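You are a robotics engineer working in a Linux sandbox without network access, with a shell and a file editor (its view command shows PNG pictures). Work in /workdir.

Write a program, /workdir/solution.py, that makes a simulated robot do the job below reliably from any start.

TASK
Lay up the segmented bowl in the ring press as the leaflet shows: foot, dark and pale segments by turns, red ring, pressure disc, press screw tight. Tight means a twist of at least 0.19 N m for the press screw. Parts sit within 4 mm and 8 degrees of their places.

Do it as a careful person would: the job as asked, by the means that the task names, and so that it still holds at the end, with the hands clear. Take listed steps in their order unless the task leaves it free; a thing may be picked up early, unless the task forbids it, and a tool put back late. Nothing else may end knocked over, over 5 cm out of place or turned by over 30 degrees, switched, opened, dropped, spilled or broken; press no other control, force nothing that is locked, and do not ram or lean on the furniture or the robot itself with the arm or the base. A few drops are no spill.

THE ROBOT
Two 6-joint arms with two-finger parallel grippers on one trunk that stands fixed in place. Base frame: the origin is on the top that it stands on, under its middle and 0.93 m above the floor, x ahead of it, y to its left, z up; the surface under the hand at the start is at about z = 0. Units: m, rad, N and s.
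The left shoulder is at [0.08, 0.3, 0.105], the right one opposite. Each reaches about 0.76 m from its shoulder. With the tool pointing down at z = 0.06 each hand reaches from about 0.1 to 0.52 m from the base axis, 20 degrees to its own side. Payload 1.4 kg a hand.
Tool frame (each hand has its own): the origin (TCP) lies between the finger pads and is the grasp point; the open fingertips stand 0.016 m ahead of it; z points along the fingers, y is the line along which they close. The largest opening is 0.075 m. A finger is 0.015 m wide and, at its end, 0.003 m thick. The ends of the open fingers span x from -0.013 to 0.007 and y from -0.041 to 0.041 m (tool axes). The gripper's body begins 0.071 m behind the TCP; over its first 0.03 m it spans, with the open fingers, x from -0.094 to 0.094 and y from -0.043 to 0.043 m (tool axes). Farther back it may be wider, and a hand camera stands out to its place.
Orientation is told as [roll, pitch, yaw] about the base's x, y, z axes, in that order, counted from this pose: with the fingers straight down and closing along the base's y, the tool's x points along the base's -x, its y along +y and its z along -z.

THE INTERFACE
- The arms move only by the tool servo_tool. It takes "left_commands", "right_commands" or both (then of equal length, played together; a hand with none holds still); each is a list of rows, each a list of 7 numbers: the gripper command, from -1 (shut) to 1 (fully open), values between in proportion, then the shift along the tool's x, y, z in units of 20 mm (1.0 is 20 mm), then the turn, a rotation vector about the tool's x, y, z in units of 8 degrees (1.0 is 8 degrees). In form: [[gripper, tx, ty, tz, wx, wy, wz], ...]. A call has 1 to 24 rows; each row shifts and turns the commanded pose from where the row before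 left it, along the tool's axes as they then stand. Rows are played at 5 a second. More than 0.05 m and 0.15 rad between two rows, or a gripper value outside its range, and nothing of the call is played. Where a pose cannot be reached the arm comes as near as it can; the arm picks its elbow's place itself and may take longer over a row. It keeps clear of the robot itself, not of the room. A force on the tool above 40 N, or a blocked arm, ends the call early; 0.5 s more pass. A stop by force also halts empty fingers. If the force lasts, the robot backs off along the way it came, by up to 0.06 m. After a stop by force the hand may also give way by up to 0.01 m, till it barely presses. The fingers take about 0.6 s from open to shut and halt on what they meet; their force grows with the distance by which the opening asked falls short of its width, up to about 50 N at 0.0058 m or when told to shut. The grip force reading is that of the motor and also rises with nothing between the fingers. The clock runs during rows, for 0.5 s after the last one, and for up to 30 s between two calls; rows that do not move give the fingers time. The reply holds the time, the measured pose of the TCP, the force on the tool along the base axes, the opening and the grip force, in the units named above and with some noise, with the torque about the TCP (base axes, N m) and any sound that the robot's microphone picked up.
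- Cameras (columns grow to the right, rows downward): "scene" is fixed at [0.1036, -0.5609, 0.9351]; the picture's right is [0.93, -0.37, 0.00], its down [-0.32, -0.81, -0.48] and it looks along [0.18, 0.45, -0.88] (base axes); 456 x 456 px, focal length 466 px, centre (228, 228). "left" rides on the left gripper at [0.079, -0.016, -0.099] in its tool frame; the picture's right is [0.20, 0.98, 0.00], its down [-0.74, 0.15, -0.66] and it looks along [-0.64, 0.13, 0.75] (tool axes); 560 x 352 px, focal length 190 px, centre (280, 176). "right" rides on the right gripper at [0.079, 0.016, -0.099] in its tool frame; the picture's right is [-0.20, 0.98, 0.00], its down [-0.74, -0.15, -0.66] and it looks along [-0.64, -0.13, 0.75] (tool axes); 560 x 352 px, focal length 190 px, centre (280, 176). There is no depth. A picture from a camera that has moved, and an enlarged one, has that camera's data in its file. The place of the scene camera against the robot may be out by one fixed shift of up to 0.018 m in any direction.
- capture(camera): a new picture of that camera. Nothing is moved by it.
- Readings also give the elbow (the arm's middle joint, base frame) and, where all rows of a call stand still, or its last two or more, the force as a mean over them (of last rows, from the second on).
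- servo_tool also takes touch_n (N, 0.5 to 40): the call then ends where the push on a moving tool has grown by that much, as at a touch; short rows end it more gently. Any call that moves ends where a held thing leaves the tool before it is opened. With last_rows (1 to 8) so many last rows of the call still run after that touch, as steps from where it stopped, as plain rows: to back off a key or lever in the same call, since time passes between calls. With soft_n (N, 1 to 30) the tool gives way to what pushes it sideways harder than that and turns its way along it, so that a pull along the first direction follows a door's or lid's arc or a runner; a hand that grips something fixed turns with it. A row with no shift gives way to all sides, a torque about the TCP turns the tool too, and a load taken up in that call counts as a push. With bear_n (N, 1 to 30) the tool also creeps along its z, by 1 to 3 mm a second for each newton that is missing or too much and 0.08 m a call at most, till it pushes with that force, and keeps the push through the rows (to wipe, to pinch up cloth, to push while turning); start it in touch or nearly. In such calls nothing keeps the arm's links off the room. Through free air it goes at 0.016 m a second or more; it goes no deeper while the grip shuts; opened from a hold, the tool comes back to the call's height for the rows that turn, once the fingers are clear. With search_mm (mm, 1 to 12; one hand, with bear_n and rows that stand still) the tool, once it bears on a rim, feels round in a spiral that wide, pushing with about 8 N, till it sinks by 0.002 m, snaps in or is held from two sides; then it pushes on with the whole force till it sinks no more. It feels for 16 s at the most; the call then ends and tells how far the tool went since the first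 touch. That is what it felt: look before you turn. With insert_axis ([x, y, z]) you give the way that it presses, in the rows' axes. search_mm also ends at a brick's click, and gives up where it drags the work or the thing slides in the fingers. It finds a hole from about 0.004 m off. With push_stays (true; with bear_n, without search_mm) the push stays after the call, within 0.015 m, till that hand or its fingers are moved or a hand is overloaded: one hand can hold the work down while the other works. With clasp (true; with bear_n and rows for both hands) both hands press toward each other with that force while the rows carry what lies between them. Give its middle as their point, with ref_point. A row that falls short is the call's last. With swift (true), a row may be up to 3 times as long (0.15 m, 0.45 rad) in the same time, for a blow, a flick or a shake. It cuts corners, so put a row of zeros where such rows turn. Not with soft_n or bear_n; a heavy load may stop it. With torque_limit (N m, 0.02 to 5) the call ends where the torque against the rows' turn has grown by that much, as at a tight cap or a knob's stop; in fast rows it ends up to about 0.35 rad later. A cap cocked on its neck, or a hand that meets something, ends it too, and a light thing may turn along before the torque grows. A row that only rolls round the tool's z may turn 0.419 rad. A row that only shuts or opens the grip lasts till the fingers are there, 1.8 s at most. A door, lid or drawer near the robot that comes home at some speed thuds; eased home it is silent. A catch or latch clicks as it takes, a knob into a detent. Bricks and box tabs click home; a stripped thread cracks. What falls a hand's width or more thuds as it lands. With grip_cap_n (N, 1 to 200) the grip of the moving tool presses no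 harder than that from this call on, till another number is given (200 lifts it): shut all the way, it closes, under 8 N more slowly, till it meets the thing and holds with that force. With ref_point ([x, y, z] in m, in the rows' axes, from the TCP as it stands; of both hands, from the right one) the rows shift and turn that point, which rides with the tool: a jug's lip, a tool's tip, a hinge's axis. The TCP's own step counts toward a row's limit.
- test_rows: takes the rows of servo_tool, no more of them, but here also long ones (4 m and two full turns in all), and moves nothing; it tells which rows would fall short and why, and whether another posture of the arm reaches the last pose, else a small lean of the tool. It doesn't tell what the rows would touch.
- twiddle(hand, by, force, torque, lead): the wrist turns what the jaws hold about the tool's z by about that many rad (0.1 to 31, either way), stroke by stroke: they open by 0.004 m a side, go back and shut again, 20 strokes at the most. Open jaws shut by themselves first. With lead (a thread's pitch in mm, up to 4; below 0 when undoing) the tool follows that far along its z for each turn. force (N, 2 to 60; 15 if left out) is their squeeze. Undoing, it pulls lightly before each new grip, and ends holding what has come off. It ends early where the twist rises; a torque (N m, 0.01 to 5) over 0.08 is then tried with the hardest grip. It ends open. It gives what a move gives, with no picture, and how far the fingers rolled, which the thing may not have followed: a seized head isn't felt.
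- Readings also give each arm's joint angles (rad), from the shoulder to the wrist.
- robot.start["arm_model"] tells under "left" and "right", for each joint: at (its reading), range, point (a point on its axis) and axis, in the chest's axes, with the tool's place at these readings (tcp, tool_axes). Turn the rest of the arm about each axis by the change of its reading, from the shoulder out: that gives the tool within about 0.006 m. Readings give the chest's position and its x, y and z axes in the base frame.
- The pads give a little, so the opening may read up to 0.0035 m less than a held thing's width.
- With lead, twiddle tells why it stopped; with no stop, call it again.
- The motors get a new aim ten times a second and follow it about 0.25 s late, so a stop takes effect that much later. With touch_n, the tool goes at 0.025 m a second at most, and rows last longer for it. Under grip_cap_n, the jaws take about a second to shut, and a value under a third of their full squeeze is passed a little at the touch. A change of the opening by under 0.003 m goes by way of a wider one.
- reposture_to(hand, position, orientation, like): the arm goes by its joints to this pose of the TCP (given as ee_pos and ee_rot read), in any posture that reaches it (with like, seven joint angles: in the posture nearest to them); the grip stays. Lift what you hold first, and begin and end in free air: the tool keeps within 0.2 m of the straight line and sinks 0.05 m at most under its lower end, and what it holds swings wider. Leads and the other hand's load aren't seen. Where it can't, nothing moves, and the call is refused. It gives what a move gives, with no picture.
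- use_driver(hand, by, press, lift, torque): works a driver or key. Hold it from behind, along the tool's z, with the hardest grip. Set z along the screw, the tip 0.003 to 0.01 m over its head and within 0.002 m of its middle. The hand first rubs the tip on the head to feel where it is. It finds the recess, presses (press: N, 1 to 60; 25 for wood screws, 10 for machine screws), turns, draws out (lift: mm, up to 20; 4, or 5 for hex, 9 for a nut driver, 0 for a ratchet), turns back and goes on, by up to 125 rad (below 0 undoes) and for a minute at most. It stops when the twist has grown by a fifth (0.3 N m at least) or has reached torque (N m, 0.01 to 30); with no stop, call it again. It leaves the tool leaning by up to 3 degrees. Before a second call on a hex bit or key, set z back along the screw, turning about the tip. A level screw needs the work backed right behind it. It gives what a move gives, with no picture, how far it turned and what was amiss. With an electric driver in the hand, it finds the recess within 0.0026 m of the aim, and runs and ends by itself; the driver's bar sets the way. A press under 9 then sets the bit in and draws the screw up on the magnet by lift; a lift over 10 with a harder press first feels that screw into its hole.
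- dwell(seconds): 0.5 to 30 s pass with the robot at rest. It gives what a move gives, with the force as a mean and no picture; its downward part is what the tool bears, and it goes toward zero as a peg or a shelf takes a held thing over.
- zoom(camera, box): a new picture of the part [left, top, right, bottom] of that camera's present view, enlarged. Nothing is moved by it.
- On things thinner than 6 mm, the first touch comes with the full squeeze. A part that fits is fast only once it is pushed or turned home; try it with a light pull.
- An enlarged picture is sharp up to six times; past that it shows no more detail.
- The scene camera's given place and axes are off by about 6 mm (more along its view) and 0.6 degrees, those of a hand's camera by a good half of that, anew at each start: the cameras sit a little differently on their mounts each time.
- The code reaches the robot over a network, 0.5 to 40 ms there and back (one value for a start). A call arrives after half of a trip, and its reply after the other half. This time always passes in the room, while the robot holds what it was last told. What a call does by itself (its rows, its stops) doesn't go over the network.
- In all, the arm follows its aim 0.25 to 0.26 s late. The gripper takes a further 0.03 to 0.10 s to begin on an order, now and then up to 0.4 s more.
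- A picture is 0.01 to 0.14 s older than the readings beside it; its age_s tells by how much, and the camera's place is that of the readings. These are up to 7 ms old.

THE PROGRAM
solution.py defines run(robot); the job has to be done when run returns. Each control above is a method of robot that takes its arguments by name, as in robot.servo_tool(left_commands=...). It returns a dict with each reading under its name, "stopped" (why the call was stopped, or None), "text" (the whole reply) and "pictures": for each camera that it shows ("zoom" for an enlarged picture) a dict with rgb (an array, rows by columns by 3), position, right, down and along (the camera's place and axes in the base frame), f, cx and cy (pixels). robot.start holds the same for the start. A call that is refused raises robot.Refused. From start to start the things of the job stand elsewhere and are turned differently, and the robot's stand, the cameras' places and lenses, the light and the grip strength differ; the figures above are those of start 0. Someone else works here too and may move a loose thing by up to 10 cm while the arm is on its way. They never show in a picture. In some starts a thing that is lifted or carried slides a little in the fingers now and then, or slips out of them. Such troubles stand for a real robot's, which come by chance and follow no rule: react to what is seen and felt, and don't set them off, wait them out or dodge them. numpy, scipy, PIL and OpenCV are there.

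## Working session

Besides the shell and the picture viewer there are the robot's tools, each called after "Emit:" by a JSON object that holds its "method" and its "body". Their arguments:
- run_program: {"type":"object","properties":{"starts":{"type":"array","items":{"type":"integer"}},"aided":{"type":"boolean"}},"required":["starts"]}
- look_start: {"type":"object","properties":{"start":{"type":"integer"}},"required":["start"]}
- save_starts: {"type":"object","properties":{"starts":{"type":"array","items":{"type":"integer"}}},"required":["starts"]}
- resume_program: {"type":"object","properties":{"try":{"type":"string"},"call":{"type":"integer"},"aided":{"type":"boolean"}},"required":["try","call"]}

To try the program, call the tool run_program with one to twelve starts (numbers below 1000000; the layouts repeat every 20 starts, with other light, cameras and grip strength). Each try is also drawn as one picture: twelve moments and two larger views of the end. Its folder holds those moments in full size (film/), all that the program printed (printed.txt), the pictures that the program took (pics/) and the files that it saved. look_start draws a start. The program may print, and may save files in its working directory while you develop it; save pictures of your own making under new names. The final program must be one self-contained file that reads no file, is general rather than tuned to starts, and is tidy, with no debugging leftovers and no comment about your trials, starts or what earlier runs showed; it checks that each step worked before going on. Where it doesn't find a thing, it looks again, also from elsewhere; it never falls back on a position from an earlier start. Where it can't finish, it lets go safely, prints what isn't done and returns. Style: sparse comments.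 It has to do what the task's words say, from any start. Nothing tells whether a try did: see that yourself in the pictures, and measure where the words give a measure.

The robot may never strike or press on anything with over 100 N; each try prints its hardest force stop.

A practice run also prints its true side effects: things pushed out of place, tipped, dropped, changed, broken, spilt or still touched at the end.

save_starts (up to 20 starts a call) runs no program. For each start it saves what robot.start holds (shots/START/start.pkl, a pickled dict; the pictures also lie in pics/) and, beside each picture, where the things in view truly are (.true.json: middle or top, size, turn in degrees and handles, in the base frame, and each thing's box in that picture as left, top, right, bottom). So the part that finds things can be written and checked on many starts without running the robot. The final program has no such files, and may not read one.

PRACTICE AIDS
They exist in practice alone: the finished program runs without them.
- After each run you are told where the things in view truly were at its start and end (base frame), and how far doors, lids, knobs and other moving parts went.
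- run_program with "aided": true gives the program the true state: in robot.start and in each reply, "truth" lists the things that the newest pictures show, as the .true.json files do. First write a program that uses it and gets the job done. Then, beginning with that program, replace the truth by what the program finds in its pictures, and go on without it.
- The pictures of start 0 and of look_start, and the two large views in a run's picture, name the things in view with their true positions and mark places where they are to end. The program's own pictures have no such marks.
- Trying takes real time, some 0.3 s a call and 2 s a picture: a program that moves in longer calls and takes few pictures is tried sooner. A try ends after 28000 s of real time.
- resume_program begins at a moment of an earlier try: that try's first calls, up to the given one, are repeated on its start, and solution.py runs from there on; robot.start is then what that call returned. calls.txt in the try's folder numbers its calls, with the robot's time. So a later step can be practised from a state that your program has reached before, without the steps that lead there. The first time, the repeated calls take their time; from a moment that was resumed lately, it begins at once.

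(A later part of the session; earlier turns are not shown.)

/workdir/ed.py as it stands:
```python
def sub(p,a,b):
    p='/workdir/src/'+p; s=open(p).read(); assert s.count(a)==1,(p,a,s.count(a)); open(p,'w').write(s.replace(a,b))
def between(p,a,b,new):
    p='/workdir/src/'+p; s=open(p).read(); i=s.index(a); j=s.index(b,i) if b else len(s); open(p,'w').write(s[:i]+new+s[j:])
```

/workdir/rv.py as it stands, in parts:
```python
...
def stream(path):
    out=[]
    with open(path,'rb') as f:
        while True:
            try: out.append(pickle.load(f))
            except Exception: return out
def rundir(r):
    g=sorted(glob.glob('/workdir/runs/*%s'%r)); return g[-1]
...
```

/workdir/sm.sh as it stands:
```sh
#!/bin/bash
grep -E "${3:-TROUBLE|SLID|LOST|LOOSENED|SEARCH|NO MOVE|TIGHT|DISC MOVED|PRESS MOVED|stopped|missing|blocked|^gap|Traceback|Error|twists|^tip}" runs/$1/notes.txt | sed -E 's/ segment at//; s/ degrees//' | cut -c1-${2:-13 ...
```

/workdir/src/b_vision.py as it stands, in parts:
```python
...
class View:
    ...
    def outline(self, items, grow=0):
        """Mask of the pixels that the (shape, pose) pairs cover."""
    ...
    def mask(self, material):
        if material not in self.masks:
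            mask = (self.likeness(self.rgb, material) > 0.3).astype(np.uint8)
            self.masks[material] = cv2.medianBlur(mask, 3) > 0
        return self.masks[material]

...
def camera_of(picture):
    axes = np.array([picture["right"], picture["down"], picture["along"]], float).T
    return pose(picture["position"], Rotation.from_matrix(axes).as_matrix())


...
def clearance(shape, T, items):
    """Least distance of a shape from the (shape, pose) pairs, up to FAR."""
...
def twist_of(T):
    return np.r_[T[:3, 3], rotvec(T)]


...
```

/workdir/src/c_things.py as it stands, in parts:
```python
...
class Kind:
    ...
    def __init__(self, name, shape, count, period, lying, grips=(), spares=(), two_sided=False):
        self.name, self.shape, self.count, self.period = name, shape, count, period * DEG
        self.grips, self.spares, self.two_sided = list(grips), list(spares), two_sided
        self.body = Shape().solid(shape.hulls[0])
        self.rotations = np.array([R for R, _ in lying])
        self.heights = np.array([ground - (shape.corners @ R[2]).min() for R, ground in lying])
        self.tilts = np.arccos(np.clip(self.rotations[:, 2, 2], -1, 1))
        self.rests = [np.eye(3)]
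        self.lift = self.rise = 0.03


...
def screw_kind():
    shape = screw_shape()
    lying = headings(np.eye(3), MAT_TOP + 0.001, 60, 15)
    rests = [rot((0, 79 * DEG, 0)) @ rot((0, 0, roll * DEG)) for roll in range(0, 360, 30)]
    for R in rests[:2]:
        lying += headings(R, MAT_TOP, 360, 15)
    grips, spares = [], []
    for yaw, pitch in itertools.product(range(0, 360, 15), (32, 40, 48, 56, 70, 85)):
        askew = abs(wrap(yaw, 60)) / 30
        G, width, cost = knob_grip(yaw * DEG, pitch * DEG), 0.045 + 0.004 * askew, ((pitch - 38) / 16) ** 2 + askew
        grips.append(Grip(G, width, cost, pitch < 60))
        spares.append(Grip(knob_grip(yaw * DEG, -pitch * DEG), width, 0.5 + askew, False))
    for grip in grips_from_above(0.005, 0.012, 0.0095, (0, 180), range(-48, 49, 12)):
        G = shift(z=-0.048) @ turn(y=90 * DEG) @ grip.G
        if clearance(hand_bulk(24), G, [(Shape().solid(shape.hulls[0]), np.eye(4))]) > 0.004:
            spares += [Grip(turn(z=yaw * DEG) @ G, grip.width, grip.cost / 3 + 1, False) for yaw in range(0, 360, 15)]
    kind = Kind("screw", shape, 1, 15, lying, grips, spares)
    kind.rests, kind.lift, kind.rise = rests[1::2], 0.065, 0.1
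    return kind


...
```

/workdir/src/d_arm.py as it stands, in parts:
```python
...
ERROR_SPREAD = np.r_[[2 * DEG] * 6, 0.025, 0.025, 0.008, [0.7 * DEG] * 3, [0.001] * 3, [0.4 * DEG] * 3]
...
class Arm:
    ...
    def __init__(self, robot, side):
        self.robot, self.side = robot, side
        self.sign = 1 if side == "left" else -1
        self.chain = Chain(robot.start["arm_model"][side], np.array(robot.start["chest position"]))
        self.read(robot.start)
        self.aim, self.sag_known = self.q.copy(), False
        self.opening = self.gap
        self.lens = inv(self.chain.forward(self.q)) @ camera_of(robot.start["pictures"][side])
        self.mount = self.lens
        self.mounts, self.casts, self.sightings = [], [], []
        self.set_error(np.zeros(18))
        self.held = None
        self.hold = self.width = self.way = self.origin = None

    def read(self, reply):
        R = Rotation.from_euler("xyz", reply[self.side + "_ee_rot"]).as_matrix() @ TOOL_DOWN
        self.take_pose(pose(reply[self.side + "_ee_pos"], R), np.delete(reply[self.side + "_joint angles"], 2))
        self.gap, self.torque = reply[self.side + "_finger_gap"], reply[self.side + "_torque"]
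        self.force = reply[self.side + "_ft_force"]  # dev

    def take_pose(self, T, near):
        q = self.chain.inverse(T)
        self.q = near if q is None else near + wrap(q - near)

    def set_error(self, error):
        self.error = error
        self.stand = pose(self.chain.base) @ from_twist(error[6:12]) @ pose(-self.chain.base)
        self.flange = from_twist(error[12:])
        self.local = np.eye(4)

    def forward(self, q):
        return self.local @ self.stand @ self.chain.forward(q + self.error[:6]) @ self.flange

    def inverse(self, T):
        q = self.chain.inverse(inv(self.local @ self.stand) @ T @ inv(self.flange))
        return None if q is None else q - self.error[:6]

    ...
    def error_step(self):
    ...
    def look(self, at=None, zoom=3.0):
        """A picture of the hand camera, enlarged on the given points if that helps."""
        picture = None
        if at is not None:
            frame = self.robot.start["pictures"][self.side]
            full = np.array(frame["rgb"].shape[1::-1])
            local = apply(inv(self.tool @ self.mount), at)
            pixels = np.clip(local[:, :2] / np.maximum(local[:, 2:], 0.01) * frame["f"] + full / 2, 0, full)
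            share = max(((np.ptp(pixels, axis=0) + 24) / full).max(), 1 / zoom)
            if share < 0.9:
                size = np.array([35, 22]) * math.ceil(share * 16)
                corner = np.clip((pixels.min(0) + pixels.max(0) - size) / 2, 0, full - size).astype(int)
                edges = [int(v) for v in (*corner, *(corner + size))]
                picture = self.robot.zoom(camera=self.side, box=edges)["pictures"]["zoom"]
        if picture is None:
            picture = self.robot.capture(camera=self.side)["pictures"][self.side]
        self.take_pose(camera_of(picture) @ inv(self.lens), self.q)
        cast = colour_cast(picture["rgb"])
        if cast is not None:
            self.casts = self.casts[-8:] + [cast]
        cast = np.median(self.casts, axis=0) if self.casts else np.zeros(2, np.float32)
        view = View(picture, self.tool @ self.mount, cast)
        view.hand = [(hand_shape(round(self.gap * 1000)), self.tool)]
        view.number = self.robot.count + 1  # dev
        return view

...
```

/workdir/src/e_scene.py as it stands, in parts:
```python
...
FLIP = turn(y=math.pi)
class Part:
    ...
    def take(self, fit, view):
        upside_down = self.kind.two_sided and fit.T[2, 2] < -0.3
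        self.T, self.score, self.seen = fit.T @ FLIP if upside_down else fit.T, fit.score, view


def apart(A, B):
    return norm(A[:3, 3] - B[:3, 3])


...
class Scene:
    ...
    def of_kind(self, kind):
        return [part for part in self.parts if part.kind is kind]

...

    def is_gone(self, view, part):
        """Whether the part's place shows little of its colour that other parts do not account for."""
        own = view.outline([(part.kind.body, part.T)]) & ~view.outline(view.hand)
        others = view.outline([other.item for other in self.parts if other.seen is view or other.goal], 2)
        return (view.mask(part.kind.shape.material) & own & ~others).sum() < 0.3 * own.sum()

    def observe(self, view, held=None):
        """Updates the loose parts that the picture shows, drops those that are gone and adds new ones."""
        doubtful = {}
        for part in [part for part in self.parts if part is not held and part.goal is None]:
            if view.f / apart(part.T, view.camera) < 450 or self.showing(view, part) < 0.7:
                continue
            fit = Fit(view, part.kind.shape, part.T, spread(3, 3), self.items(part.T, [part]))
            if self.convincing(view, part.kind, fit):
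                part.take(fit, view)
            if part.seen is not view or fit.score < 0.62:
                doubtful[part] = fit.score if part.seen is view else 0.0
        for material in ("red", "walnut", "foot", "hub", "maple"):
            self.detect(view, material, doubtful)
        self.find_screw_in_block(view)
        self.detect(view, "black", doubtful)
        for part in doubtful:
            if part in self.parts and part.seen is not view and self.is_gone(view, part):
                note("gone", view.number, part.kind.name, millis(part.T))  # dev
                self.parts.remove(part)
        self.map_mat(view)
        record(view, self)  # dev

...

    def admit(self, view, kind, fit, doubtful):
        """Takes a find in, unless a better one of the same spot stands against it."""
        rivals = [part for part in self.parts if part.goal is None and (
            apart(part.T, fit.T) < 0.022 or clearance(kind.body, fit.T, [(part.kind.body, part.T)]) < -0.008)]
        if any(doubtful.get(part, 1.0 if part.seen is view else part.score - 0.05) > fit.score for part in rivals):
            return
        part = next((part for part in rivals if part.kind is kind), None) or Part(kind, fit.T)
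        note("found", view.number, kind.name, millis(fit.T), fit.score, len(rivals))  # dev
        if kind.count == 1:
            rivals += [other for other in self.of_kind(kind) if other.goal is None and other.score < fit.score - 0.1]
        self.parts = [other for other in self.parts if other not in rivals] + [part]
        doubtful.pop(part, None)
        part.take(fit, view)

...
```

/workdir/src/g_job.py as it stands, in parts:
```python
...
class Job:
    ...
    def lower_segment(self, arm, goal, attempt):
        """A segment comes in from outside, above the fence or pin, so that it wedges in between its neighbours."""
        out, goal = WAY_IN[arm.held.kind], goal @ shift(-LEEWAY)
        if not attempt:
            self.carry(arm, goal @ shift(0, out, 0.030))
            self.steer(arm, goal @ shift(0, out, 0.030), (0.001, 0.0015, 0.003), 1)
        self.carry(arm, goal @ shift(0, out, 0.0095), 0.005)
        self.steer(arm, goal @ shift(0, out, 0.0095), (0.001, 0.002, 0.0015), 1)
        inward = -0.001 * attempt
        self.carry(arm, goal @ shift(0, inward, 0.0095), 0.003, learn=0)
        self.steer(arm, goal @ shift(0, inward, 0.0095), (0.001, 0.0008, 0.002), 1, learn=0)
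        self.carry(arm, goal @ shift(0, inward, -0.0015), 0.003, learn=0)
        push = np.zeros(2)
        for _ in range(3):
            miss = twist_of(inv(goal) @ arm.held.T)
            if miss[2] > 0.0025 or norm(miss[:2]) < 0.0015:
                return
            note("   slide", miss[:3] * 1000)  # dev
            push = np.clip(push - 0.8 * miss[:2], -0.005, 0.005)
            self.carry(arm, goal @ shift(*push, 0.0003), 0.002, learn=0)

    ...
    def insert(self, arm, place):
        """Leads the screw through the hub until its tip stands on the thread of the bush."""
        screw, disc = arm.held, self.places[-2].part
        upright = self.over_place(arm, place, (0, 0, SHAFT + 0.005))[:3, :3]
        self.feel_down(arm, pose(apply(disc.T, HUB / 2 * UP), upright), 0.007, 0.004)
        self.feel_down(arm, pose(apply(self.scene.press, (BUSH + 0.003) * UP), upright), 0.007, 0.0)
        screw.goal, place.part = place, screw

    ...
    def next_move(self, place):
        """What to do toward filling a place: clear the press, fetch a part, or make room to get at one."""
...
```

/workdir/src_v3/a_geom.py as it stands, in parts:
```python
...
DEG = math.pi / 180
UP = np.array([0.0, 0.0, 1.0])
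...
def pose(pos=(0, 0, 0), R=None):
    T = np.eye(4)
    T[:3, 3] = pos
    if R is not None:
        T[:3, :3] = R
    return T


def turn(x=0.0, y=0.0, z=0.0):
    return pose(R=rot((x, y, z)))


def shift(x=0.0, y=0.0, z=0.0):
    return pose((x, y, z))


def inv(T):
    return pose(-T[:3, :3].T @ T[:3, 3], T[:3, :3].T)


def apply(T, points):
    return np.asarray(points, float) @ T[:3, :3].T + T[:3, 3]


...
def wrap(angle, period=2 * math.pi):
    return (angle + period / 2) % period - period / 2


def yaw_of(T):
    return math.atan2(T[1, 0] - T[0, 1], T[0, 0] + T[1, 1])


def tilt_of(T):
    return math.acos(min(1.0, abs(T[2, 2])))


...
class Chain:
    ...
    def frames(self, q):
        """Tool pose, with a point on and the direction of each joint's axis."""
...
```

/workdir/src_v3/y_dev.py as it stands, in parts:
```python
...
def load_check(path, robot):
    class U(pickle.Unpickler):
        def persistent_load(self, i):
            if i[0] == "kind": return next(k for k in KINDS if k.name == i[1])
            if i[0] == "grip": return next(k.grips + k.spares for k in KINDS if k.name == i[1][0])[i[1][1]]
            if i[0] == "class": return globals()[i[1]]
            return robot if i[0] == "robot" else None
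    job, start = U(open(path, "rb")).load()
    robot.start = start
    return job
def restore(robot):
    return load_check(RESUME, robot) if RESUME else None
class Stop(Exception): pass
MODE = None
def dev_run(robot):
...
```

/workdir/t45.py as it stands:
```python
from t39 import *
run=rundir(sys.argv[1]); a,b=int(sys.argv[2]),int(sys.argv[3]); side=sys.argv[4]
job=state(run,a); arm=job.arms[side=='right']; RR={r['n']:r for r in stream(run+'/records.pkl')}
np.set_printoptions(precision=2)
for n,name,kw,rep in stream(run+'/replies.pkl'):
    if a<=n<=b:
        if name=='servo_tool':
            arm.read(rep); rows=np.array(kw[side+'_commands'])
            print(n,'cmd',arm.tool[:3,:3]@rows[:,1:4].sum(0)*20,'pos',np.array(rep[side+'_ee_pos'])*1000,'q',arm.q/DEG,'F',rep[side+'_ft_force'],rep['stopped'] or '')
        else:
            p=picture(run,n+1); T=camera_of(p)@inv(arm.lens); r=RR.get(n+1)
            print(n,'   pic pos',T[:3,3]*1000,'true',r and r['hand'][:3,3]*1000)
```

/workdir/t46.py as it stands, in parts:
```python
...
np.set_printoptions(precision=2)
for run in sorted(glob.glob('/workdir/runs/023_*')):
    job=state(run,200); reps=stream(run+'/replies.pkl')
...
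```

```bash
cd /workdir && python - <<'E'
from ed import *
sub('d_arm.py','''        self.read(robot.start)
''','''        self.offset, self.offset_sums = np.zeros(6), np.c_[0.05 * np.eye(6), np.zeros(6)]
        self.read(robot.start)
''')
sub('d_arm.py','''        self.take_pose(pose(reply[self.side + "_ee_pos"], R), np.delete(reply[self.side + "_joint angles"], 2))
''','''        self.reading = np.array(reply[self.side + "_ee_pos"])
        self.take_pose(pose(self.reading + np.c_[np.eye(3), R] @ self.offset, R),
                       np.delete(reply[self.side + "_joint angles"], 2))
''')
sub('d_arm.py','''    def set_error(self, error):''','''    def read_camera(self, picture):
        """Takes the pose from a picture's data, and learns by how much the tool's readings differ from those."""
        T = camera_of(picture) @ inv(self.lens)
        slope = np.c_[np.eye(3), T[:3, :3]]
        self.offset_sums += slope.T @ np.c_[slope, T[:3, 3] - self.reading]
        self.offset = np.linalg.solve(self.offset_sums[:, :6], self.offset_sums[:, 6])
        self.take_pose(T, self.q)

    def set_error(self, error):''')
sub('d_arm.py','''        self.take_pose(camera_of(picture) @ inv(self.lens), self.q)
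''','''        self.read_camera(picture)
''')
sub('g_job.py','''        push = np.zeros(2)
''','''        push = np.array([0, inward])
''')
sub('y_dev.py','''    robot.start = start
''','''    robot.start = start
    for a in job.arms:
        if not hasattr(a, "offset"): a.offset, a.offset_sums = np.zeros(6), np.c_[0.05 * np.eye(6), np.zeros(6)]
    for p in job.places:
        if not hasattr(p, "tried"): p.tried = collections.Counter()
''')
E
sed -n '/def dry_plan/,$p' src/y_dev.py; ./sm.sh 023_start30 120 'TROUBLE|MOVE|LOST|SEARCH|stopped|blocked|^gap|missing|found.*foot|gone.*foot' | head -60
```

```text
def dry_plan(job):
    for place in job.places:
        for _ in range(4):
            t = time.process_time(); move, parts = job.next_move(place)
            if move is None:
                note("NO MOVE", place.name, [millis(p.T) for p in parts]); break
            part = move.part
            note("PLAN", place.name, move.arm.side, millis(part.T), (part.kind.grips + part.kind.spares).index(move.grip), move.cost, move.stop is not None and millis(move.stop), time.process_time() - t)
            if move.stop is None:
                part.T, part.goal, place.part = job.goals(place)[0], place, part; break
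            part.T = move.stop
            if move.grip.rests:
                y = move.stop[:3, 1]; part.T = pose((*move.stop[:2, 3], 0.0245), rot(UP * math.atan2(-y[0], y[1])))
found 37 foot [465.6 71.1 17.2 0.9 -0.2 3.1] 0.784 0
press [351.1 -116.2 42.0 0.0 0.0 -1.0] missing (walnut maple) 18
MOVE 120 147 foot right [461.9 66.6 17.2 -0.2 -0.4 2.0] 23 5.28 False
found 150 foot [469.7 81.2 28.4 3.1 -3.3 36.4] 0.474 1
TROUBLE 149 the part lies otherwise than thought
MOVE 127 149 foot left [469.7 81.2 28.4 3.1 -3.3 36.4] 46 5.73 False
TROUBLE 152 the part is not where it was
MOVE 134 152 foot left [469.7 81.2 28.4 3.1 -3.3 36.4] 6 7.8 False
found 155 foot [464.6 66.1 18.7 1.5 0.2 -177.7] 0.791 1
TROUBLE 154 the part lies otherwise than thought
MOVE 144 154 foot left [464.6 66.1 18.7 1.5 0.2 -177.7] 38 9.84 False
blocked [-9.7 -6.0 -7.5 1.6 -2.2 -0.3] (-1.3 -0.3 2.8)
TROUBLE 157 the hand met something
MOVE 152 157 foot left [466.8 67.2 17.6 1.0 -0.1 -177.4] 22 12 False
TROUBLE 159 no room for the fingers
MOVE 158 159 foot right [464.5 66.1 17.9 0.1 -0.7 -177.9] 55 15.3 False
TROUBLE 162 the part is not where it was
MOVE 169 162 foot left [464.5 66.1 17.9 0.1 -0.7 -177.9] 30 15.9 False
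TROUBLE 165 the way is blocked
MOVE 182 165 foot right [464.5 66.1 17.9 0.1 -0.7 -177.9] 46 19 False
found 169 foot [478.9 79.6 31.3 5.3 -4.1 -43.5] 0.497 0
gone 169 foot [464.5 66.1 17.9 0.1 -0.7 -177.9]
TROUBLE 168 the part is not where it was
MOVE 192 168 foot left [478.9 79.6 31.3 5.3 -4.1 -43.5] 14 3.75 False
TROUBLE 171 the way is blocked
MOVE 199 171 foot left [478.9 79.6 31.3 5.3 -4.1 -43.5] 22 5.75 False
found 174 foot [464.0 66.3 18.3 1.2 0.4 -177.9] 0.79 0
TROUBLE 173 the part is not where it was
MOVE 201 173 foot left [464.0 66.3 18.3 1.2 0.4 -177.9] 38 3.86 False
blocked [0.1 -10.2 -0.3 1.5 -0.3 0.3] (1.6 -0.6 0.8)
TROUBLE 176 the hand met something
MOVE 207 177 foot left [466.9 66.9 18.7 1.3 -0.1 -177.4] 22 6.03 False
TROUBLE 179 no room for the fingers
MOVE 215 179 foot right [465.1 66.5 18.1 0.4 -0.6 -177.8] 55 9.31 False
found 183 foot [472.6 79.5 30.7 2.7 -3.6 37.5] 0.486 1
TROUBLE 182 the part lies otherwise than thought
MOVE 225 182 foot left [472.6 79.5 30.7 2.7 -3.6 37.5] 6 9.78 False
TROUBLE 185 the way is blocked
MOVE 238 185 foot left [472.6 79.5 30.7 2.7 -3.6 37.5] 46 11.8 False
TROUBLE 187 the part is not where it was
MOVE 246 187 foot right [472.6 79.5 30.7 2.7 -3.6 37.5] 6 14 False
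found 191 foot [467.1 71.3 21.7 0.6 -1.1 2.4] 0.826 1
TROUBLE 190 the part lies otherwise than thought
MOVE 259 190 foot left [467.1 71.3 21.7 0.6 -1.1 2.4] 62 16 False
TROUBLE 193 the way is blocked
MOVE 271 193 foot right [467.1 71.3 21.7 0.6 -1.1 2.4] 14 18 False
found 197 foot [473.5 75.3 31.2 1.6 -1.9 2.4] 0.787 1
TROUBLE 198 no room for the fingers
MOVE 282 198 foot right [469.3 75.0 27.4 1.1 -0.9 2.7] 23 21.5 False
MOVE 316 232 walnut 180 left [219.1 301.2 17.5 -18.7 21.9 145.3] 16 1.89 False
TROUBLE 237 the part lies otherwise than thought
MOVE 321 237 walnut 180 left [426.1 147.5 25.7 -0.4 -0.7 168.2] 18 3.73 False
MOVE 344 265 maple 225 right [254.9 89.9 18.4 18.0 -9.9 41.9] 5 0.937 False
TROUBLE 268 the part is not where it was
MOVE 350 268 maple 225 right [331.8 40.2 21.9 1.7 -2.5 -91.8] 15 0.98 False
MOVE 374 297 walnut 270 right [206.1 13.9 25.0 0.5 -0.4 -116.7] 15 0.607 False
MOVE 396 332 maple 315 left [281.1 289.2 13.3 1.4 -1.9 164.6] 15 1.53 [244.1 13.4 24.2 -0.0 -0.0 -150.0]
MOVE 418 354 maple 315 right [245.4 12.8 23.9 1.6 0.9 -149.9] 15 0.705 False
MOVE 444 382 walnut 0 right [331.1 123.8 25.3 0.5 -0.3 -90.8] 16 2.03 False
MOVE 471 413 maple 45 left [397.3 252.0 25.1 -1.7 -1.4 79.7] 7 2.6 False
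```

```bash
cd /workdir && sed -i 's/print(n,.cmd.,arm.tool/print(n,len(rows),"cmd",arm.tool/' t45.py && python t45.py 023_start30 154 165 left 2>&1 | grep -v "pic pos" | cut -c1-220; python - <<'E'
import sys; sys.path.insert(0,'/workdir')
from rv import *
for n,name,kw,rep in stream(rundir('023_start30')+'/replies.pkl'):
    if n in (156,157,164,170): print(n,rep['text'][:330].replace('\n',' | '))
E
```

```text
155 5 cmd [ -9.57  -6.13 -15.78] pos [465.1  77.3  76.1] q [ 31.28  31.44  75.99  51.32 104.78  31.6 ] F [-1.5, 1.2, 0.7] 
157 3 cmd [  1.48  -1.47 -25.  ] pos [472.9  70.9  63.3] q [ 31.32  31.72  79.02  45.55 104.41  31.63] F [-1.3, -0.3, 2.8] 
158 10 cmd [ 7.78 -5.36 25.64] pos [471.1  83.4  75.1] q [ 25.25  38.2   64.33  65.45  70.33 -59.32] F [-3.4, 0.7, 0.2] 
160 11 cmd [-337.09  -54.35  179.65] pos [247.8 367.4 192.9] q [-17.73 -12.69  99.25  83.89  92.63   0.65] F [-0.5, 0.1, 0.6] 
Traceback (most recent call last):
  File "/workdir/t45.py", line 8, in <module>
    arm.read(rep); rows=np.array(kw[side+'_commands'])
                                 ~~^^^^^^^^^^^^^^^^^^
KeyError: 'left_commands'
156 taken
157 t: 151.6 | left_ee_pos: [0.4729, 0.0709, 0.0633] | left_ee_rot: [-0.019, -0.48, 0.063] | left_ft_force: [-1.3, -0.3, 2.8] | left_torque: [0.17, -0.03, 0.0] | left_finger_gap: 0.0698 | left_grasp_force: 0.1 | left_joint angles: [0.546, 0.555, 0.0, 1.377, 0.796, 1.822, 0.552] | left_elbow: [0.1971, 0.2155, 0.3275] | right_ee_pos: [0.2623, -0.3604, 
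164 t: 180.5 | left_ee_pos: [0.4865, 0.1277, 0.0881] | left_ee_rot: [0.148, -0.382, -0.7] | left_ft_force: [1.2, 11.7, 2.3] | left_torque: [-0.32, 0.13, 0.02] | left_finger_gap: 0.0707 | left_grasp_force: 5.3 | left_joint angles: [0.422, 0.522, 0.0, 1.323, 0.89, 1.611, -0.257] | left_elbow: [0.1964, 0.2383, 0.3337] | right_ee_pos: [0.2619, -0.3601, 0
170 t: 198.5 | left_ee_pos: [0.4655, 0.1185, 0.0994] | left_ee_rot: [0.183, -0.499, 0.002] | left_ft_force: [-2.8, 6.0, 4.7] | left_torque: [-0.05, -0.16, 0.3] | left_finger_gap: 0.071 | left_grasp_force: 3.9 | left_joint angles: [0.525, 0.494, 0.0, 1.332, 0.965, 1.976, 0.501] | left_elbow: [0.1837, 0.226, 0.3357] | right_ee_pos: [0.2633, -0.3629, 0.
```

```bash
cd /workdir && python rv.py 023_start30 150 155 157 174; python - <<'E'
import sys; sys.path.insert(0,'/workdir')
from rv import *
R=stream(rundir('023_start30')+'/records.pkl')
for n in (150,174,300,700):
    r=min(R,key=lambda r:abs(r['n']-n)); print(r['n'],[(a,(T[:3,3]*1000).round().tolist()) for a,T,_,_ in r['parts'] if apart(T,shift(0.47,0.1,0.03))<0.13])
E
```

```text
150 [('walnut', [428.0, 168.0, 33.0]), ('foot', [470.0, 81.0, 28.0]), ('block', [503.0, 172.0, 41.0])]
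174 [('maple', [505.0, 184.0, 21.0]), ('walnut', [424.0, 146.0, 24.0]), ('foot', [464.0, 66.0, 18.0]), ('maple', [501.0, 133.0, 27.0])]
301 [('block', [493.0, 141.0, 37.0]), ('screw', [494.0, 135.0, 113.0])]
699 [('screw', [491.0, 142.0, 113.0]), ('block', [493.0, 142.0, 38.0])]
```

View /workdir/v/a.png

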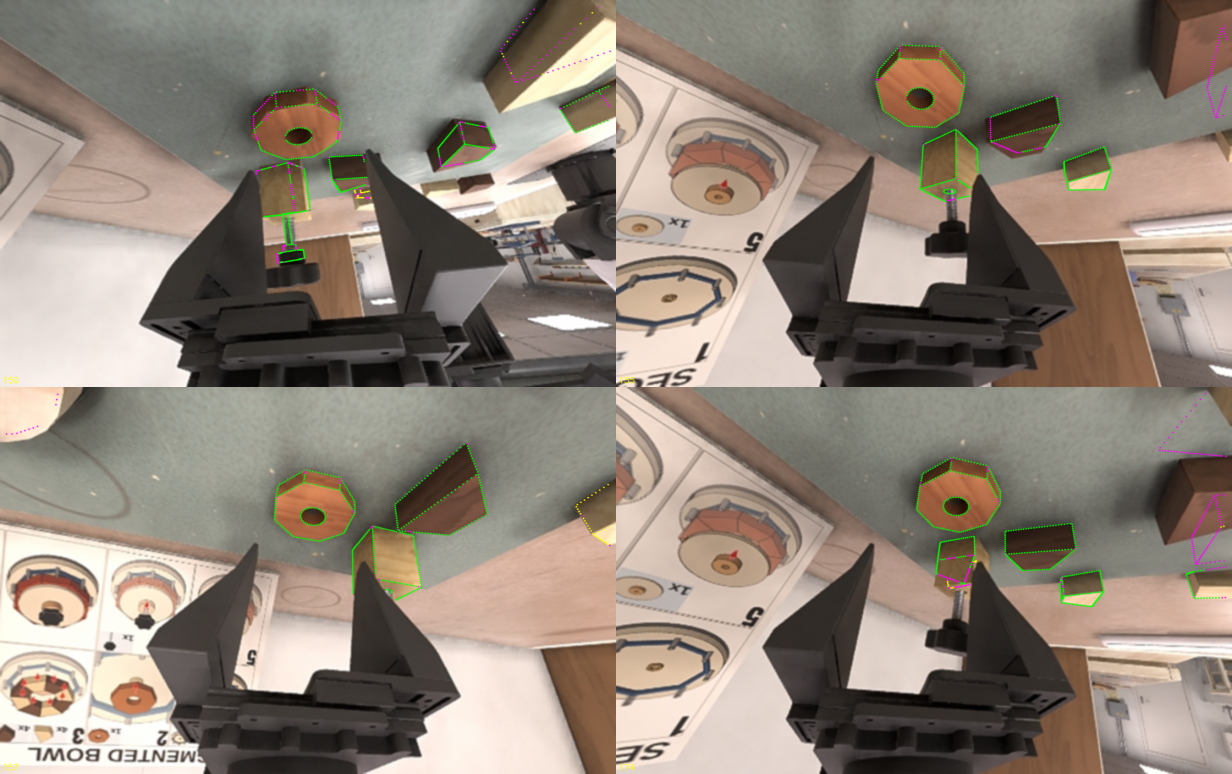

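```bash
cd /workdir && grep -E "(found|gone) [0-9]+ (screw|block)" runs/023_start30/notes.txt | head -24 | cut -c1-90; cat > t47.py <<'E'
from t39 import *
from scipy.optimize import least_squares
np.set_printoptions(precision=2)
def collect(run):
    S=[{},{}]
    for c in sorted(glob.glob(run+'/check*.pkl')):
        job=load_check(c,R())
        for i,a in enumerate(job.arms):
            for s in a.sightings: S[i].setdefault(s[0].tobytes(),s)
    return job,[list(s.values()) for s in S]
def torques(arm,q):
    T,points,axes=arm.chain.frames(q)
    masses=[((points[1]+points[2])/2,1,0.6),((points[2]+points[3])/2,2,0.9),(points[4],3,0.5),(apply(T,(0.0,0,-0.11)),5,0.7)]
    return np.array([sum(np.cross(p-points[j],(0,0,-9.81*m))@axes[j] for p,k,m in masses if k>=j) for j in range(6)])
def fwd(arm,x,q,tau):
    arm.set_error(x[:18]); return arm.forward(q+x[18:24]*tau)@arm.mount
def fit(arm,S,cs):
    taus=[torques(arm,s[0]) for s in S]; Ls=[np.linalg.cholesky(s[3]).T for s in S]
    sp=np.r_[ERROR_SPREAD,cs]
    def res(z):
        x=z*sp
        return np.r_[z,np.concatenate([L@twist_of(inv(fwd(arm,x,s[0],t)@s[2])@s[1]) for s,t,L in zip(S,taus,Ls)])/3]
    r=least_squares(res,np.zeros(24),loss='soft_l1',max_nfev=12); x=r.x*sp
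    e=np.array([twist_of(inv(fwd(arm,x,s[0],t)@s[2])@s[1]) for s,t in zip(S,taus)])
    return x,r.cost,np.sqrt((e**2).mean(0))*np.r_[[1000]*3,[1/DEG]*3]
if __name__=='__main__':
  for r in sys.argv[1:]:
    job,SS=collect(rundir('023_start'+r))
    for arm,S in zip(job.arms,SS):
        S=S[:10]+S[10::3]
        x0,c0,e0=fit(arm,S,np.full(6,1e-9)); x1,c1,e1=fit(arm,S,np.array([1e-9,1,1,3,3,3])*DEG)
        print(r,arm.side[0],len(S),'%.0f %.0f'%(c0,c1),e0[:3],e1[:3],'zero',x1[:6]/DEG,'comp',x1[19:]/DEG,flush=True)
E
timeout 550 python t47.py 30 22 23 27 29 31
```

```text
found 48 block [491.3 138.8 37.0 -1.3 -2.3 -1.1] 0.701 1
found 48 screw [492.3 138.5 110.3 1.5 -2.0 30.3] 0.67 0
found 81 screw [492.8 136.5 109.1 -0.2 -0.5 29.5] 0.623 1
found 150 block [502.8 172.0 41.4 -11.4 0.2 17.3] 0.441 1
found 150 screw [536.7 342.0 107.8 0.0 -4.4 45.7] 0.485 0
gone 150 screw [494.1 146.6 110.7 0.2 -0.5 28.3]
found 155 block [491.9 138.5 37.9 -0.6 -0.2 88.2] 0.684 1
gone 157 screw [536.7 342.0 107.8 0.0 -4.4 45.7]
found 160 screw [493.0 138.5 112.0 -0.2 0.3 107.3] 0.496 0
gone 163 block [491.8 139.1 36.9 -0.1 0.8 89.0]
gone 163 screw [493.0 138.5 112.0 -0.2 0.3 107.3]
found 176 block [494.2 139.8 37.4 -0.5 0.1 89.0] 0.645 1
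found 180 screw [491.8 140.6 112.3 0.4 0.6 84.0] 0.49 0
found 183 block [515.6 201.2 35.1 -13.5 2.6 31.5] 0.424 0
gone 183 block [492.2 139.4 37.2 -0.7 0.4 89.1]
gone 183 screw [491.8 140.6 112.3 0.4 0.6 84.0]
found 199 block [496.9 148.1 47.0 0.7 -0.6 -0.8] 0.707 0
found 199 screw [492.6 143.9 123.1 1.8 -2.7 19.7] 0.644 0
found 358 block [490.9 141.0 38.3 0.5 -2.4 -1.1] 0.661 1
found 697 screw [563.9 -362.9 106.9 1.1 6.7 15.0] 0.549 0
gone 794 screw [563.9 -362.9 106.9 1.1 6.7 15.0]
30 l 15 11 9 [0.91 0.84 0.28] [0.92 0.71 0.24] zero [ 0.2   0.23  0.24 -0.29 -1.97 -0.01] comp [ 0.05  0.08  0.08  0.8  -0.86]
30 r 45 16 15 [0.47 0.57 0.36] [0.4  0.56 0.35] zero [-0.7   0.23 -0.27  2.28  0.31 -1.18] comp [0.05 0.17 0.08 0.51 0.43]
22 l 40 13 12 [0.49 0.63 0.3 ] [0.45 0.6  0.29] zero [-0.1   0.07  0.32  1.62 -0.81 -1.66] comp [ 0.05 -0.09  0.41  0.43  0.46]
22 r 19 10 9 [0.72 0.62 0.4 ] [0.7  0.57 0.32] zero [-0.53 -0.33  0.16  1.83 -1.22 -1.02] comp [ 0.06  0.15  0.15 -0.17  0.91]
23 l 18 8 7 [0.57 0.46 0.26] [0.56 0.45 0.26] zero [-0.32 -0.18  0.47  1.69 -2.28  4.33] comp [ 0.04 -0.04  0.21 -0.02  1.03]
23 r 42 13 12 [0.36 0.57 0.34] [0.32 0.52 0.28] zero [-0.68  0.33  0.37  2.11 -2.    2.19] comp [ 0.08 -0.    0.24  0.33  0.46]
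27 l 17 6 5 [0.62 0.68 0.3 ] [0.51 0.55 0.26] zero [ 0.89 -0.59  0.19  0.01  0.31  1.43] comp [0.07 0.08 0.37 0.44 0.92]
27 r 43 20 17 [0.6  0.75 0.5 ] [0.57 0.63 0.46] zero [-0.6   0.08  0.35  1.98  0.63 -0.9 ] comp [ 0.06 -0.01  0.41  0.69  1.44]
29 l 18 7 6 [0.61 0.74 0.31] [0.43 0.65 0.26] zero [ 0.93 -0.51  0.26  1.08  0.87 -1.03] comp [0.08 0.17 0.01 0.27 0.35]
29 r 38 16 15 [0.63 0.61 0.36] [0.56 0.57 0.38] zero [-1.49 -0.02  0.14  4.22 -2.6   0.44] comp [ 0.04 -0.05  0.12  0.68  0.61]
31 l 28 12 16 [0.75 0.52 0.35] [0.82 0.59 0.36] zero [-1.07 -0.44  0.5   1.45 -0.7  -3.85] comp [0.08 0.01 0.02 0.15 0.66]
31 r 30 10 9 [0.59 0.66 0.28] [0.56 0.59 0.26] zero [ 0.65  0.18 -0.18 -0.36 -0.36 -1.23] comp [ 0.03  0.07  0.64  0.84 -0.06]
```

```bash
cd /workdir && cat > t48.py <<'E'
from t47 import *
np.set_printoptions(precision=1)
for r in sys.argv[1:]:
    run=rundir('023_start'+r); job,SS=collect(run); job0=load_check(sorted(glob.glob(run+'/check*.pkl'))[0],R())
    reps=stream(run+'/replies.pkl')
    for arm,a0,S in zip(job.arms,job0.arms,SS):
        a0.local=np.eye(4); arm.sightings=S
        for _ in range(4): arm.set_error(arm.error+arm.error_step())
        D=[]
        for n,name,kw,rep in reps:
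            if name=='servo_tool' and arm.side+'_commands' in kw and rep[arm.side+'_ee_pos'][2]<0.05:
                arm.read(rep); D.append((a0.forward(arm.q)-arm.forward(arm.q))[:3,3]*1000)
        D=np.array(D)
        print(r,arm.side[0],len(a0.sightings),len(S),'rms',np.sqrt((D**2).mean(0)),'max',abs(D).max(0),'q sd',np.std([s[0] for s in a0.sightings],0)/DEG,flush=True)
E
timeout 550 python t48.py 30 22 23 24 27 29 31 34 36 37
```

```text
30 l 5 23 rms [4.7 3.2 0.7] max [6.2 4.9 1.2] q sd [13.9 13.9 14.8  0.8  1.  67.8]
30 r 5 113 rms [0.9 1.3 1. ] max [2.  2.8 2.1] q sd [25.5 15.  15.   0.4  1.1 47.3]
22 l 5 98 rms [3.1 2.1 1.2] max [4.5 4.  2.8] q sd [17.  16.  15.9  0.8  1.5 76. ]
22 r 5 37 rms [1.6 1.2 1.3] max [2.3 1.9 1.8] q sd [ 8.6 10.2 11.9  0.5  0.9 78.2]
23 l 5 32 rms [0.6 0.9 0.9] max [1.6 1.5 2.2] q sd [10.5  8.8 10.6  0.5  0.9 65.8]
23 r 5 106 rms [1.2 1.3 1.3] max [1.7 1.8 4.1] q sd [14.5 13.8 13.8  0.6  1.3 60.3]
24 l 5 101 rms [0.4 1.1 0.5] max [1.  2.4 1.1] q sd [11.1 18.3 17.2  0.7  1.8 75.8]
24 r 5 87 rms [1.3 0.6 0.7] max [1.8 1.6 1.9] q sd [ 9.4 18.  17.7  0.6  1.5 75.8]
27 l 5 31 rms [3.4 2.4 1.5] max [4.2 4.3 2.9] q sd [11.5 16.7 16.9  0.6  1.3 64.5]
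27 r 5 107 rms [1.6 0.9 1.8] max [2.6 1.6 4.3] q sd [13.1 16.5 16.1  0.5  1.6 64. ]
29 l 5 32 rms [2.8 3.  0.9] max [5.  3.5 2. ] q sd [12.4 11.4 13.6  0.4  0.9 67.9]
29 r 5 93 rms [0.5 0.5 0.9] max [1.1 0.8 2.4] q sd [ 6.6 16.3 16.5  0.4  1.5 69.1]
31 l 5 63 rms [1.7 2.  0.7] max [2.3 2.4 1. ] q sd [11.2 18.2 17.3  0.6  1.8 75.5]
31 r 5 69 rms [1.4 1.2 0.6] max [2.3 2.2 1. ] q sd [19.9 12.  12.6  0.5  0.9 64.4]
34 l 5 24 rms [4.  1.2 1.1] max [4.9 2.3 1.3] q sd [14.6 16.9 17.3  0.7  1.5 64. ]
34 r 5 177 rms [0.7 0.9 0.5] max [1.6 2.1 1. ] q sd [13.3 15.7 13.9  0.8  1.8 74.3]
36 l 5 103 rms [1.5 0.9 0.4] max [2.5 1.6 1.1] q sd [14.4 19.1 19.3  0.4  1.4 66.7]
36 r 5 186 rms [1.4 1.  0.8] max [2.1 1.7 1.5] q sd [20.5 12.5 13.2  0.5  0.9 64.2]
37 l 5 28 rms [3.2 3.3 1. ] max [3.9 4.6 1.7] q sd [13.3 20.8 20.8  0.6  1.7 74.3]
37 r 5 151 rms [2. 7. 1.] max [3.5 8.5 1.9] q sd [15.4 15.5 15.   0.7  1.3 76.1]
```

```bash
cd /workdir && cat > t49.py <<'E'
from t47 import *
import matplotlib; matplotlib.use('Agg'); import matplotlib.pyplot as plt
fig,ax=plt.subplots(2,3,figsize=(14,7))
for run in sorted(glob.glob('/workdir/runs/023_*')):
    job=load_check(sorted(glob.glob(run+'/check*.pkl'))[0],R()); side={c+1:kw['camera'] for c,name,kw,_ in stream(run+'/replies.pkl') if name in('capture','zoom')}
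    D=[]
    for r in stream(run+'/records.pkl'):
        if r['n'] not in side or r['press'] is None or r['hand'][2,3]>0.1: continue
        arm=job.arms[side[r['n']]=='right']; arm.local=np.eye(4); q=arm.inverse(r['hand'])
        if q is None: continue
        tau=torques(arm,q); _,pts,axes=arm.chain.frames(q)
        for a,T,seen,score in r['parts']:
            if seen and score>0.7 and a in('red','maple','walnut','foot') and tilt_of(T)<6*DEG and 0.03<apart(T,r['hand'])<0.07 and apart(T,r['press'])>0.12:
                w=np.cross(UP,T[:3,2]); D.append((tau[3],tau[4],tau[1],w@axes[3]/DEG,w@axes[4]/DEG,(T[2,3]-(0.018 if a=='foot' else 0.0245))*1000))
    D=np.array(D); l=run[-2:]
    ax[0,0].plot(D[:,0],D[:,3],'.',label=l); ax[0,1].plot(D[:,1],D[:,4],'.'); ax[1,0].plot(D[:,0],D[:,5],'.'); ax[1,1].plot(D[:,1],D[:,5],'.'); ax[1,2].plot(D[:,2],D[:,5],'.'); ax[0,2].plot(D[:,2],D[:,3],'.')
for a,t in zip(ax.ravel(),('tau3/pitch err','tau4/yaw err','tau1/pitch err','tau3/z','tau4/z','tau1/z')): a.set_title(t); a.grid()
ax[0,0].legend(fontsize=6); plt.tight_layout(); plt.savefig('v/a.png',dpi=80)
E
python t49.py
```

```text
Traceback (most recent call last):
  File "/workdir/t49.py", line 2, in <module>
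    import matplotlib; matplotlib.use('Agg'); import matplotlib.pyplot as plt
    ^^^^^^^^^^^^^^^^^
ModuleNotFoundError: No module named 'matplotlib'
```

View /workdir/v/a.png

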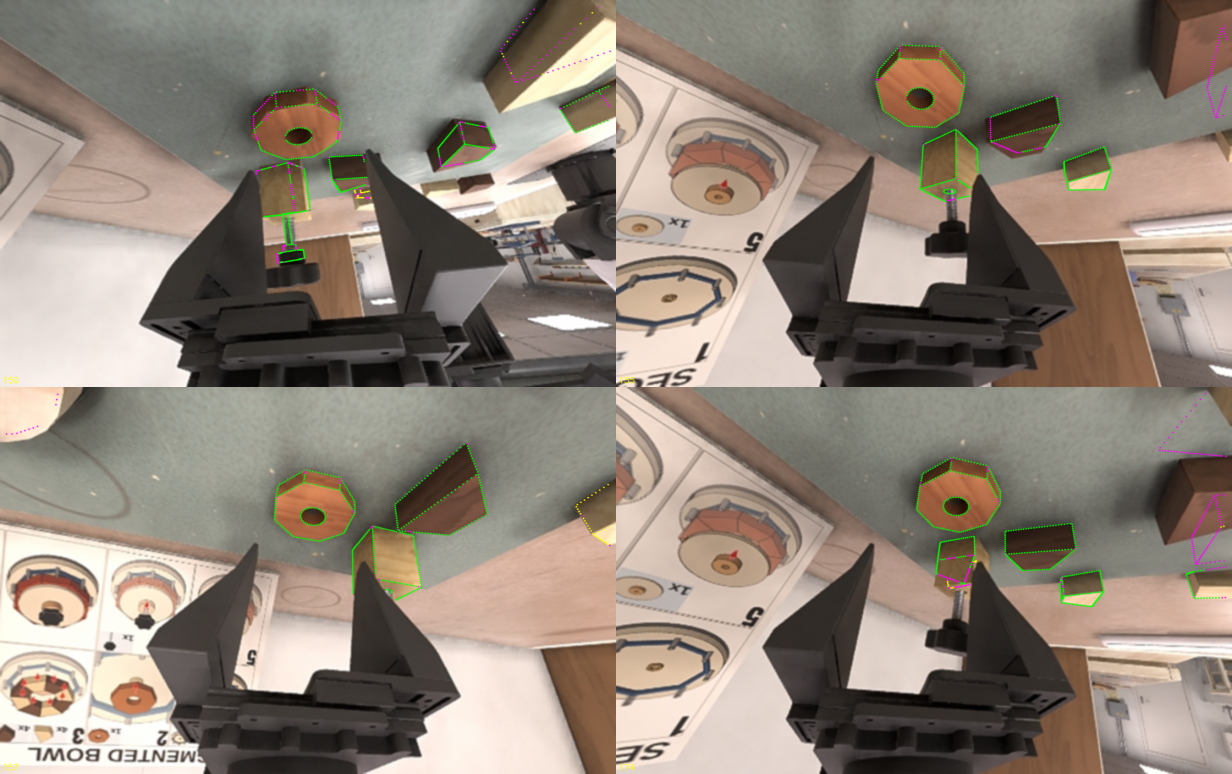

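```bash
cd /workdir && python - <<'E'
s=open('t49.py').read()
s=s.replace("import matplotlib; matplotlib.use('Agg'); import matplotlib.pyplot as plt\nfig,ax=plt.subplots(2,3,figsize=(14,7))\n","ALL=[]\n")
s=s[:s.index("    D=np.array(D); l=")]+"""    ALL+=[(*d,int(run[-2:])) for d in D]
D=np.array(ALL); np.set_printoptions(precision=1)
for c,name in ((0,'tau3'),(1,'tau4'),(2,'tau1')):
    e=np.quantile(D[:,c],(0,0.01,0.04,0.15,0.5,0.85,0.96,0.99,1))
    for a,b in zip(e,e[1:]):
        d=D[(D[:,c]>=a)&(D[:,c]<=b)]; print(name,'%.2f %.2f'%(a,b),len(d),'mean',d[:,3:6].mean(0),'sd',d[:,3:6].std(0))
"""
open('t49.py','w').write(s)
E
python t49.py
```

```text
tau3 -0.44 -0.39 4 mean [-0.3  0.9 -2.8] sd [0.7 0.9 5.1]
tau3 -0.39 -0.22 10 mean [-0.2  0.  -4.4] sd [0.5 0.5 5.5]
tau3 -0.22 -0.11 36 mean [-0.5  0.1 -3. ] sd [0.6 1.  4.8]
tau3 -0.11 -0.02 116 mean [-0.4  0.1 -1.7] sd [0.7 0.8 3.6]
tau3 -0.02 0.09 116 mean [-0.3  0.4 -1.5] sd [0.8 0.8 3.8]
tau3 0.09 0.22 36 mean [-0.5  0.3 -1. ] sd [0.6 0.6 3.4]
tau3 0.22 0.40 10 mean [-0.5  0.1  0.4] sd [0.8 0.5 1.4]
tau3 0.40 0.80 4 mean [-0.3  0.1  0.9] sd [0.6 0.1 1. ]
tau4 -0.32 -0.27 4 mean [ 0.2 -0.1 -0.9] sd [0.6 1.1 0.4]
tau4 -0.27 -0.24 10 mean [ 0.2  0.  -3. ] sd [0.5 0.8 5. ]
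tau4 -0.24 -0.19 36 mean [-0.2  0.2 -2.1] sd [0.7 1.  4.1]
tau4 -0.19 -0.02 116 mean [-0.5 -0.1 -1.8] sd [0.7 0.7 4. ]
tau4 -0.02 0.20 116 mean [-0.5  0.4 -1.7] sd [0.6 0.6 3.9]
tau4 0.20 0.35 36 mean [ 0.   0.6 -1.4] sd [0.8 0.9 3.6]
tau4 0.35 0.37 10 mean [-1.2  0.9  0.8] sd [0.4 0.4 0.5]
tau4 0.37 0.41 4 mean [-2.2  2.  -0. ] sd [1.6 1.  0.5]
tau1 0.84 1.34 4 mean [-0.  -0.2 -8.9] sd [0.6 1.  5.2]
tau1 1.34 1.75 10 mean [ 0.4  0.3 -7.2] sd [0.6 0.5 5.8]
tau1 1.75 3.01 36 mean [-0.1 -0.  -3.4] sd [0.7 0.8 5.3]
tau1 3.01 5.09 116 mean [-0.5  0.1 -1.8] sd [0.6 0.7 3.5]
tau1 5.09 7.38 116 mean [-0.5  0.3 -1.2] sd [0.9 0.9 3.2]
tau1 7.38 8.59 36 mean [-0.5  0.5 -0.5] sd [0.5 0.8 2.9]
tau1 8.59 9.11 10 mean [-0.7  0.3  1.5] sd [0.4 0.4 0.9]
tau1 9.11 9.54 4 mean [-0.5  0.5  1.4] sd [0.8 0.4 1.4]
```

```bash
cd /workdir && python - <<'E'
from ed import *
between('e_scene.py','''    def is_gone(self, view, part):''','''    def observe(''','''    def is_gone(self, view, part):
        """Whether the part's place shows little of its colour that other parts do not account for."""
        if part.kind.count == 1 and all(other is part or other.score < part.score - 0.1 for other in self.of_kind(part.kind)):
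            return False
        own = view.outline([(part.kind.body, part.T)]) & ~view.outline(view.hand)
        others = view.outline([other.item for other in self.parts if other.seen is view or other.goal], 2)
        return (view.mask(part.kind.shape.material) & own & ~others).sum() < 0.3 * own.sum()

''')
between('e_scene.py','''    def admit(self, view''','''        part = next((part for part in rivals''','''    def admit(self, view, kind, fit, doubtful):
        """Takes a find in, unless a better one stands against it."""
        def standing(part):
            if part in doubtful:
                return max(doubtful[part], part.score - (0.25 if part.kind is kind else 0.1))
            return 1.0 if part.seen is view and part in rivals else part.score - 0.05

        rivals = [part for part in self.parts if part.goal is None and (
            apart(part.T, fit.T) < 0.022 or clearance(kind.body, fit.T, [(part.kind.body, part.T)]) < -0.008)]
        if any(standing(part) > fit.score for part in rivals + self.of_kind(kind) * (kind.count == 1)):
            return
''')
sub('e_scene.py','''        self.T, self.score, self.seen = fit.T @ FLIP if upside_down else fit.T, fit.score, view
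''','''        T = fit.T @ FLIP if upside_down else fit.T
        twist = yaw_of(inv(self.T) @ T)
        self.T, self.score, self.seen = T @ turn(z=wrap(twist, self.kind.symmetry) - twist), fit.score, view
''')
sub('c_things.py','''        self.name, self.shape, self.count, self.period = name, shape, count, period * DEG
''','''        self.name, self.shape, self.count = name, shape, count
        self.period = self.symmetry = period * DEG
''')
sub('c_things.py','''    kind.rests, kind.lift, kind.rise = rests[1::2], 0.065, 0.1
''','''    kind.rests, kind.lift, kind.rise, kind.symmetry = rests[1::2], 0.065, 0.1, 60 * DEG
''')
sub('y_dev.py','job.next_move(place)','job.next_move(place)')
E
grep -n "def wrap" -A3 src/a_geom.py; grep -n "def yaw_of" -A3 src/a_geom.py; cat t28.py; ./sm.sh 023_start36 120 'TROUBLE|LOST|SEARCH|stopped|blocked|^gap|missing|LOOSENED|TIGHT|NO MOVE|PRESS' | head -70
```

```text
61:def wrap(angle, period=2 * math.pi):
62-    return (angle + period / 2) % period - period / 2
63-
64-
65:def yaw_of(T):
66-    return math.atan2(T[1, 0] - T[0, 1], T[0, 0] + T[1, 1])
67-
68-
"""replay observe() on the recorded survey views"""
from rv import *
import dv
for a in sys.argv[1:]:
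    run=rundir(a); R=stream(run+'/records.pkl'); S=Scene(); print('==',a); t=time.time()
    held={int(l.split()[1]) for l in open(run+'/notes.txt') if l.strip() and l.split()[0] in('hold','near','laid')}
    for r in R:
        if r['n'] in held: break
        v,_=getview(run,r['n'],R); S.press=r['press']; before={id(p) for p in S.parts}
        S.observe(v)
        for p in S.parts:
            if id(p) not in before and p.kind.count==1: print(r['n'],p.kind.name,mmdeg(p.T),'%.2f'%p.score)
    print({k.name:len(S.of_kind(k)) for k in KINDS},time.time()-t)
    tr=[t for n,name,k,r in stream(run+'/replies.pkl')[:110] for t in r.get('truth',[])]
    off=S.press[:3,3]-np.array([0.36,round(S.press[1,3]+0.01,1)-0.01,0.042]); used={}
    for p in S.parts:
        if p.kind.count==1: continue
        c=[(norm(np.array(t['centre'])+off-p.T[:3,3]),tuple(t['centre'])) for t in tr if t['name'].startswith(p.kind.name)]
        d,c=min(c)
        if d>0.012 or c in used: print('  odd',p.kind.name,mmdeg(p.T),'%.2f'%p.score,p.seen.number,'nearest',c,round(d*1000))
        used[c]=p
TIGHT route 0.3 -0.0126 (0.0119 0.00959)
TIGHT route 0.3 -0.0286 (0.00744 0.0098)
press [349.6 -18.2 42.0 0.0 0.0 -1.5] missing () 20
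TIGHT route 0.3 -0.00643 (0.0178 0.0205)
stopped right stopped in row 4 (right hand): the force on the tool passed its limit  ()
LOOSENED red 292.5 433
LOOSENED red 337.5 1.22
LOOSENED red 22.5 1.19
LOOSENED red 67.5 0.803
TROUBLE 817 the part is not where it was
TIGHT route 0.3 -0.015 (0.0127 0.0207)
TROUBLE 1127 the part does not go into its place
TROUBLE 1130 the way is blocked
TROUBLE 1133 the way is blocked
TROUBLE 1137 the way is blocked
blocked [4.5 5.2 -2.8 -1.5 1.1 0.3] (1.4 1.2 0.2)
TROUBLE 1154 the hand met something
LOOSENED red 247.5 1.11
LOOSENED red 292.5 0.94
LOOSENED red 337.5 1.11
LOOSENED red 22.5 433
LOOSENED red 67.5 433
LOOSENED red 112.5 433
LOOSENED red 157.5 1.88
stopped right stopped in row 4 (right hand): the force on the tool passed its limit  ()
TROUBLE 1351 the part is not where it was
LOOSENED red 202.5 1.93
TROUBLE 1369 the part is not where it was
TROUBLE 1405 the part is not where it was
TROUBLE 1411 the part lies otherwise than thought
TROUBLE 1437 the part is not where it was
TROUBLE 1445 the part is not where it was
TROUBLE 1452 no room for the fingers
TROUBLE 1481 the part is not where it was
stopped right stopped in row 1 (right hand): the arm was blocked; the commanded pose ()
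TROUBLE 1587 the part does not go into its place
TROUBLE 1631 the part is not where it was
TROUBLE 1682 the part is not where it was
TROUBLE 1691 the part is not where it was
TROUBLE 1729 the part is not where it was
TROUBLE 1735 the part is not where it was
TROUBLE 1742 the part lies otherwise than thought
TROUBLE 1750 the part lies otherwise than thought
TROUBLE 1759 the part lies otherwise than thought
TROUBLE 1812 the part is not where it was
TROUBLE 1822 the part is not where it was
TROUBLE 1849 the part lies otherwise than thought
TROUBLE 1884 the part is not where it was
TROUBLE 1892 the part is not where it was
TROUBLE 1902 the part lies otherwise than thought
TROUBLE 1909 the part lies otherwise than thought
stopped left stopped in row 4 (left hand): the torque grew by the amount asked; the ()
```

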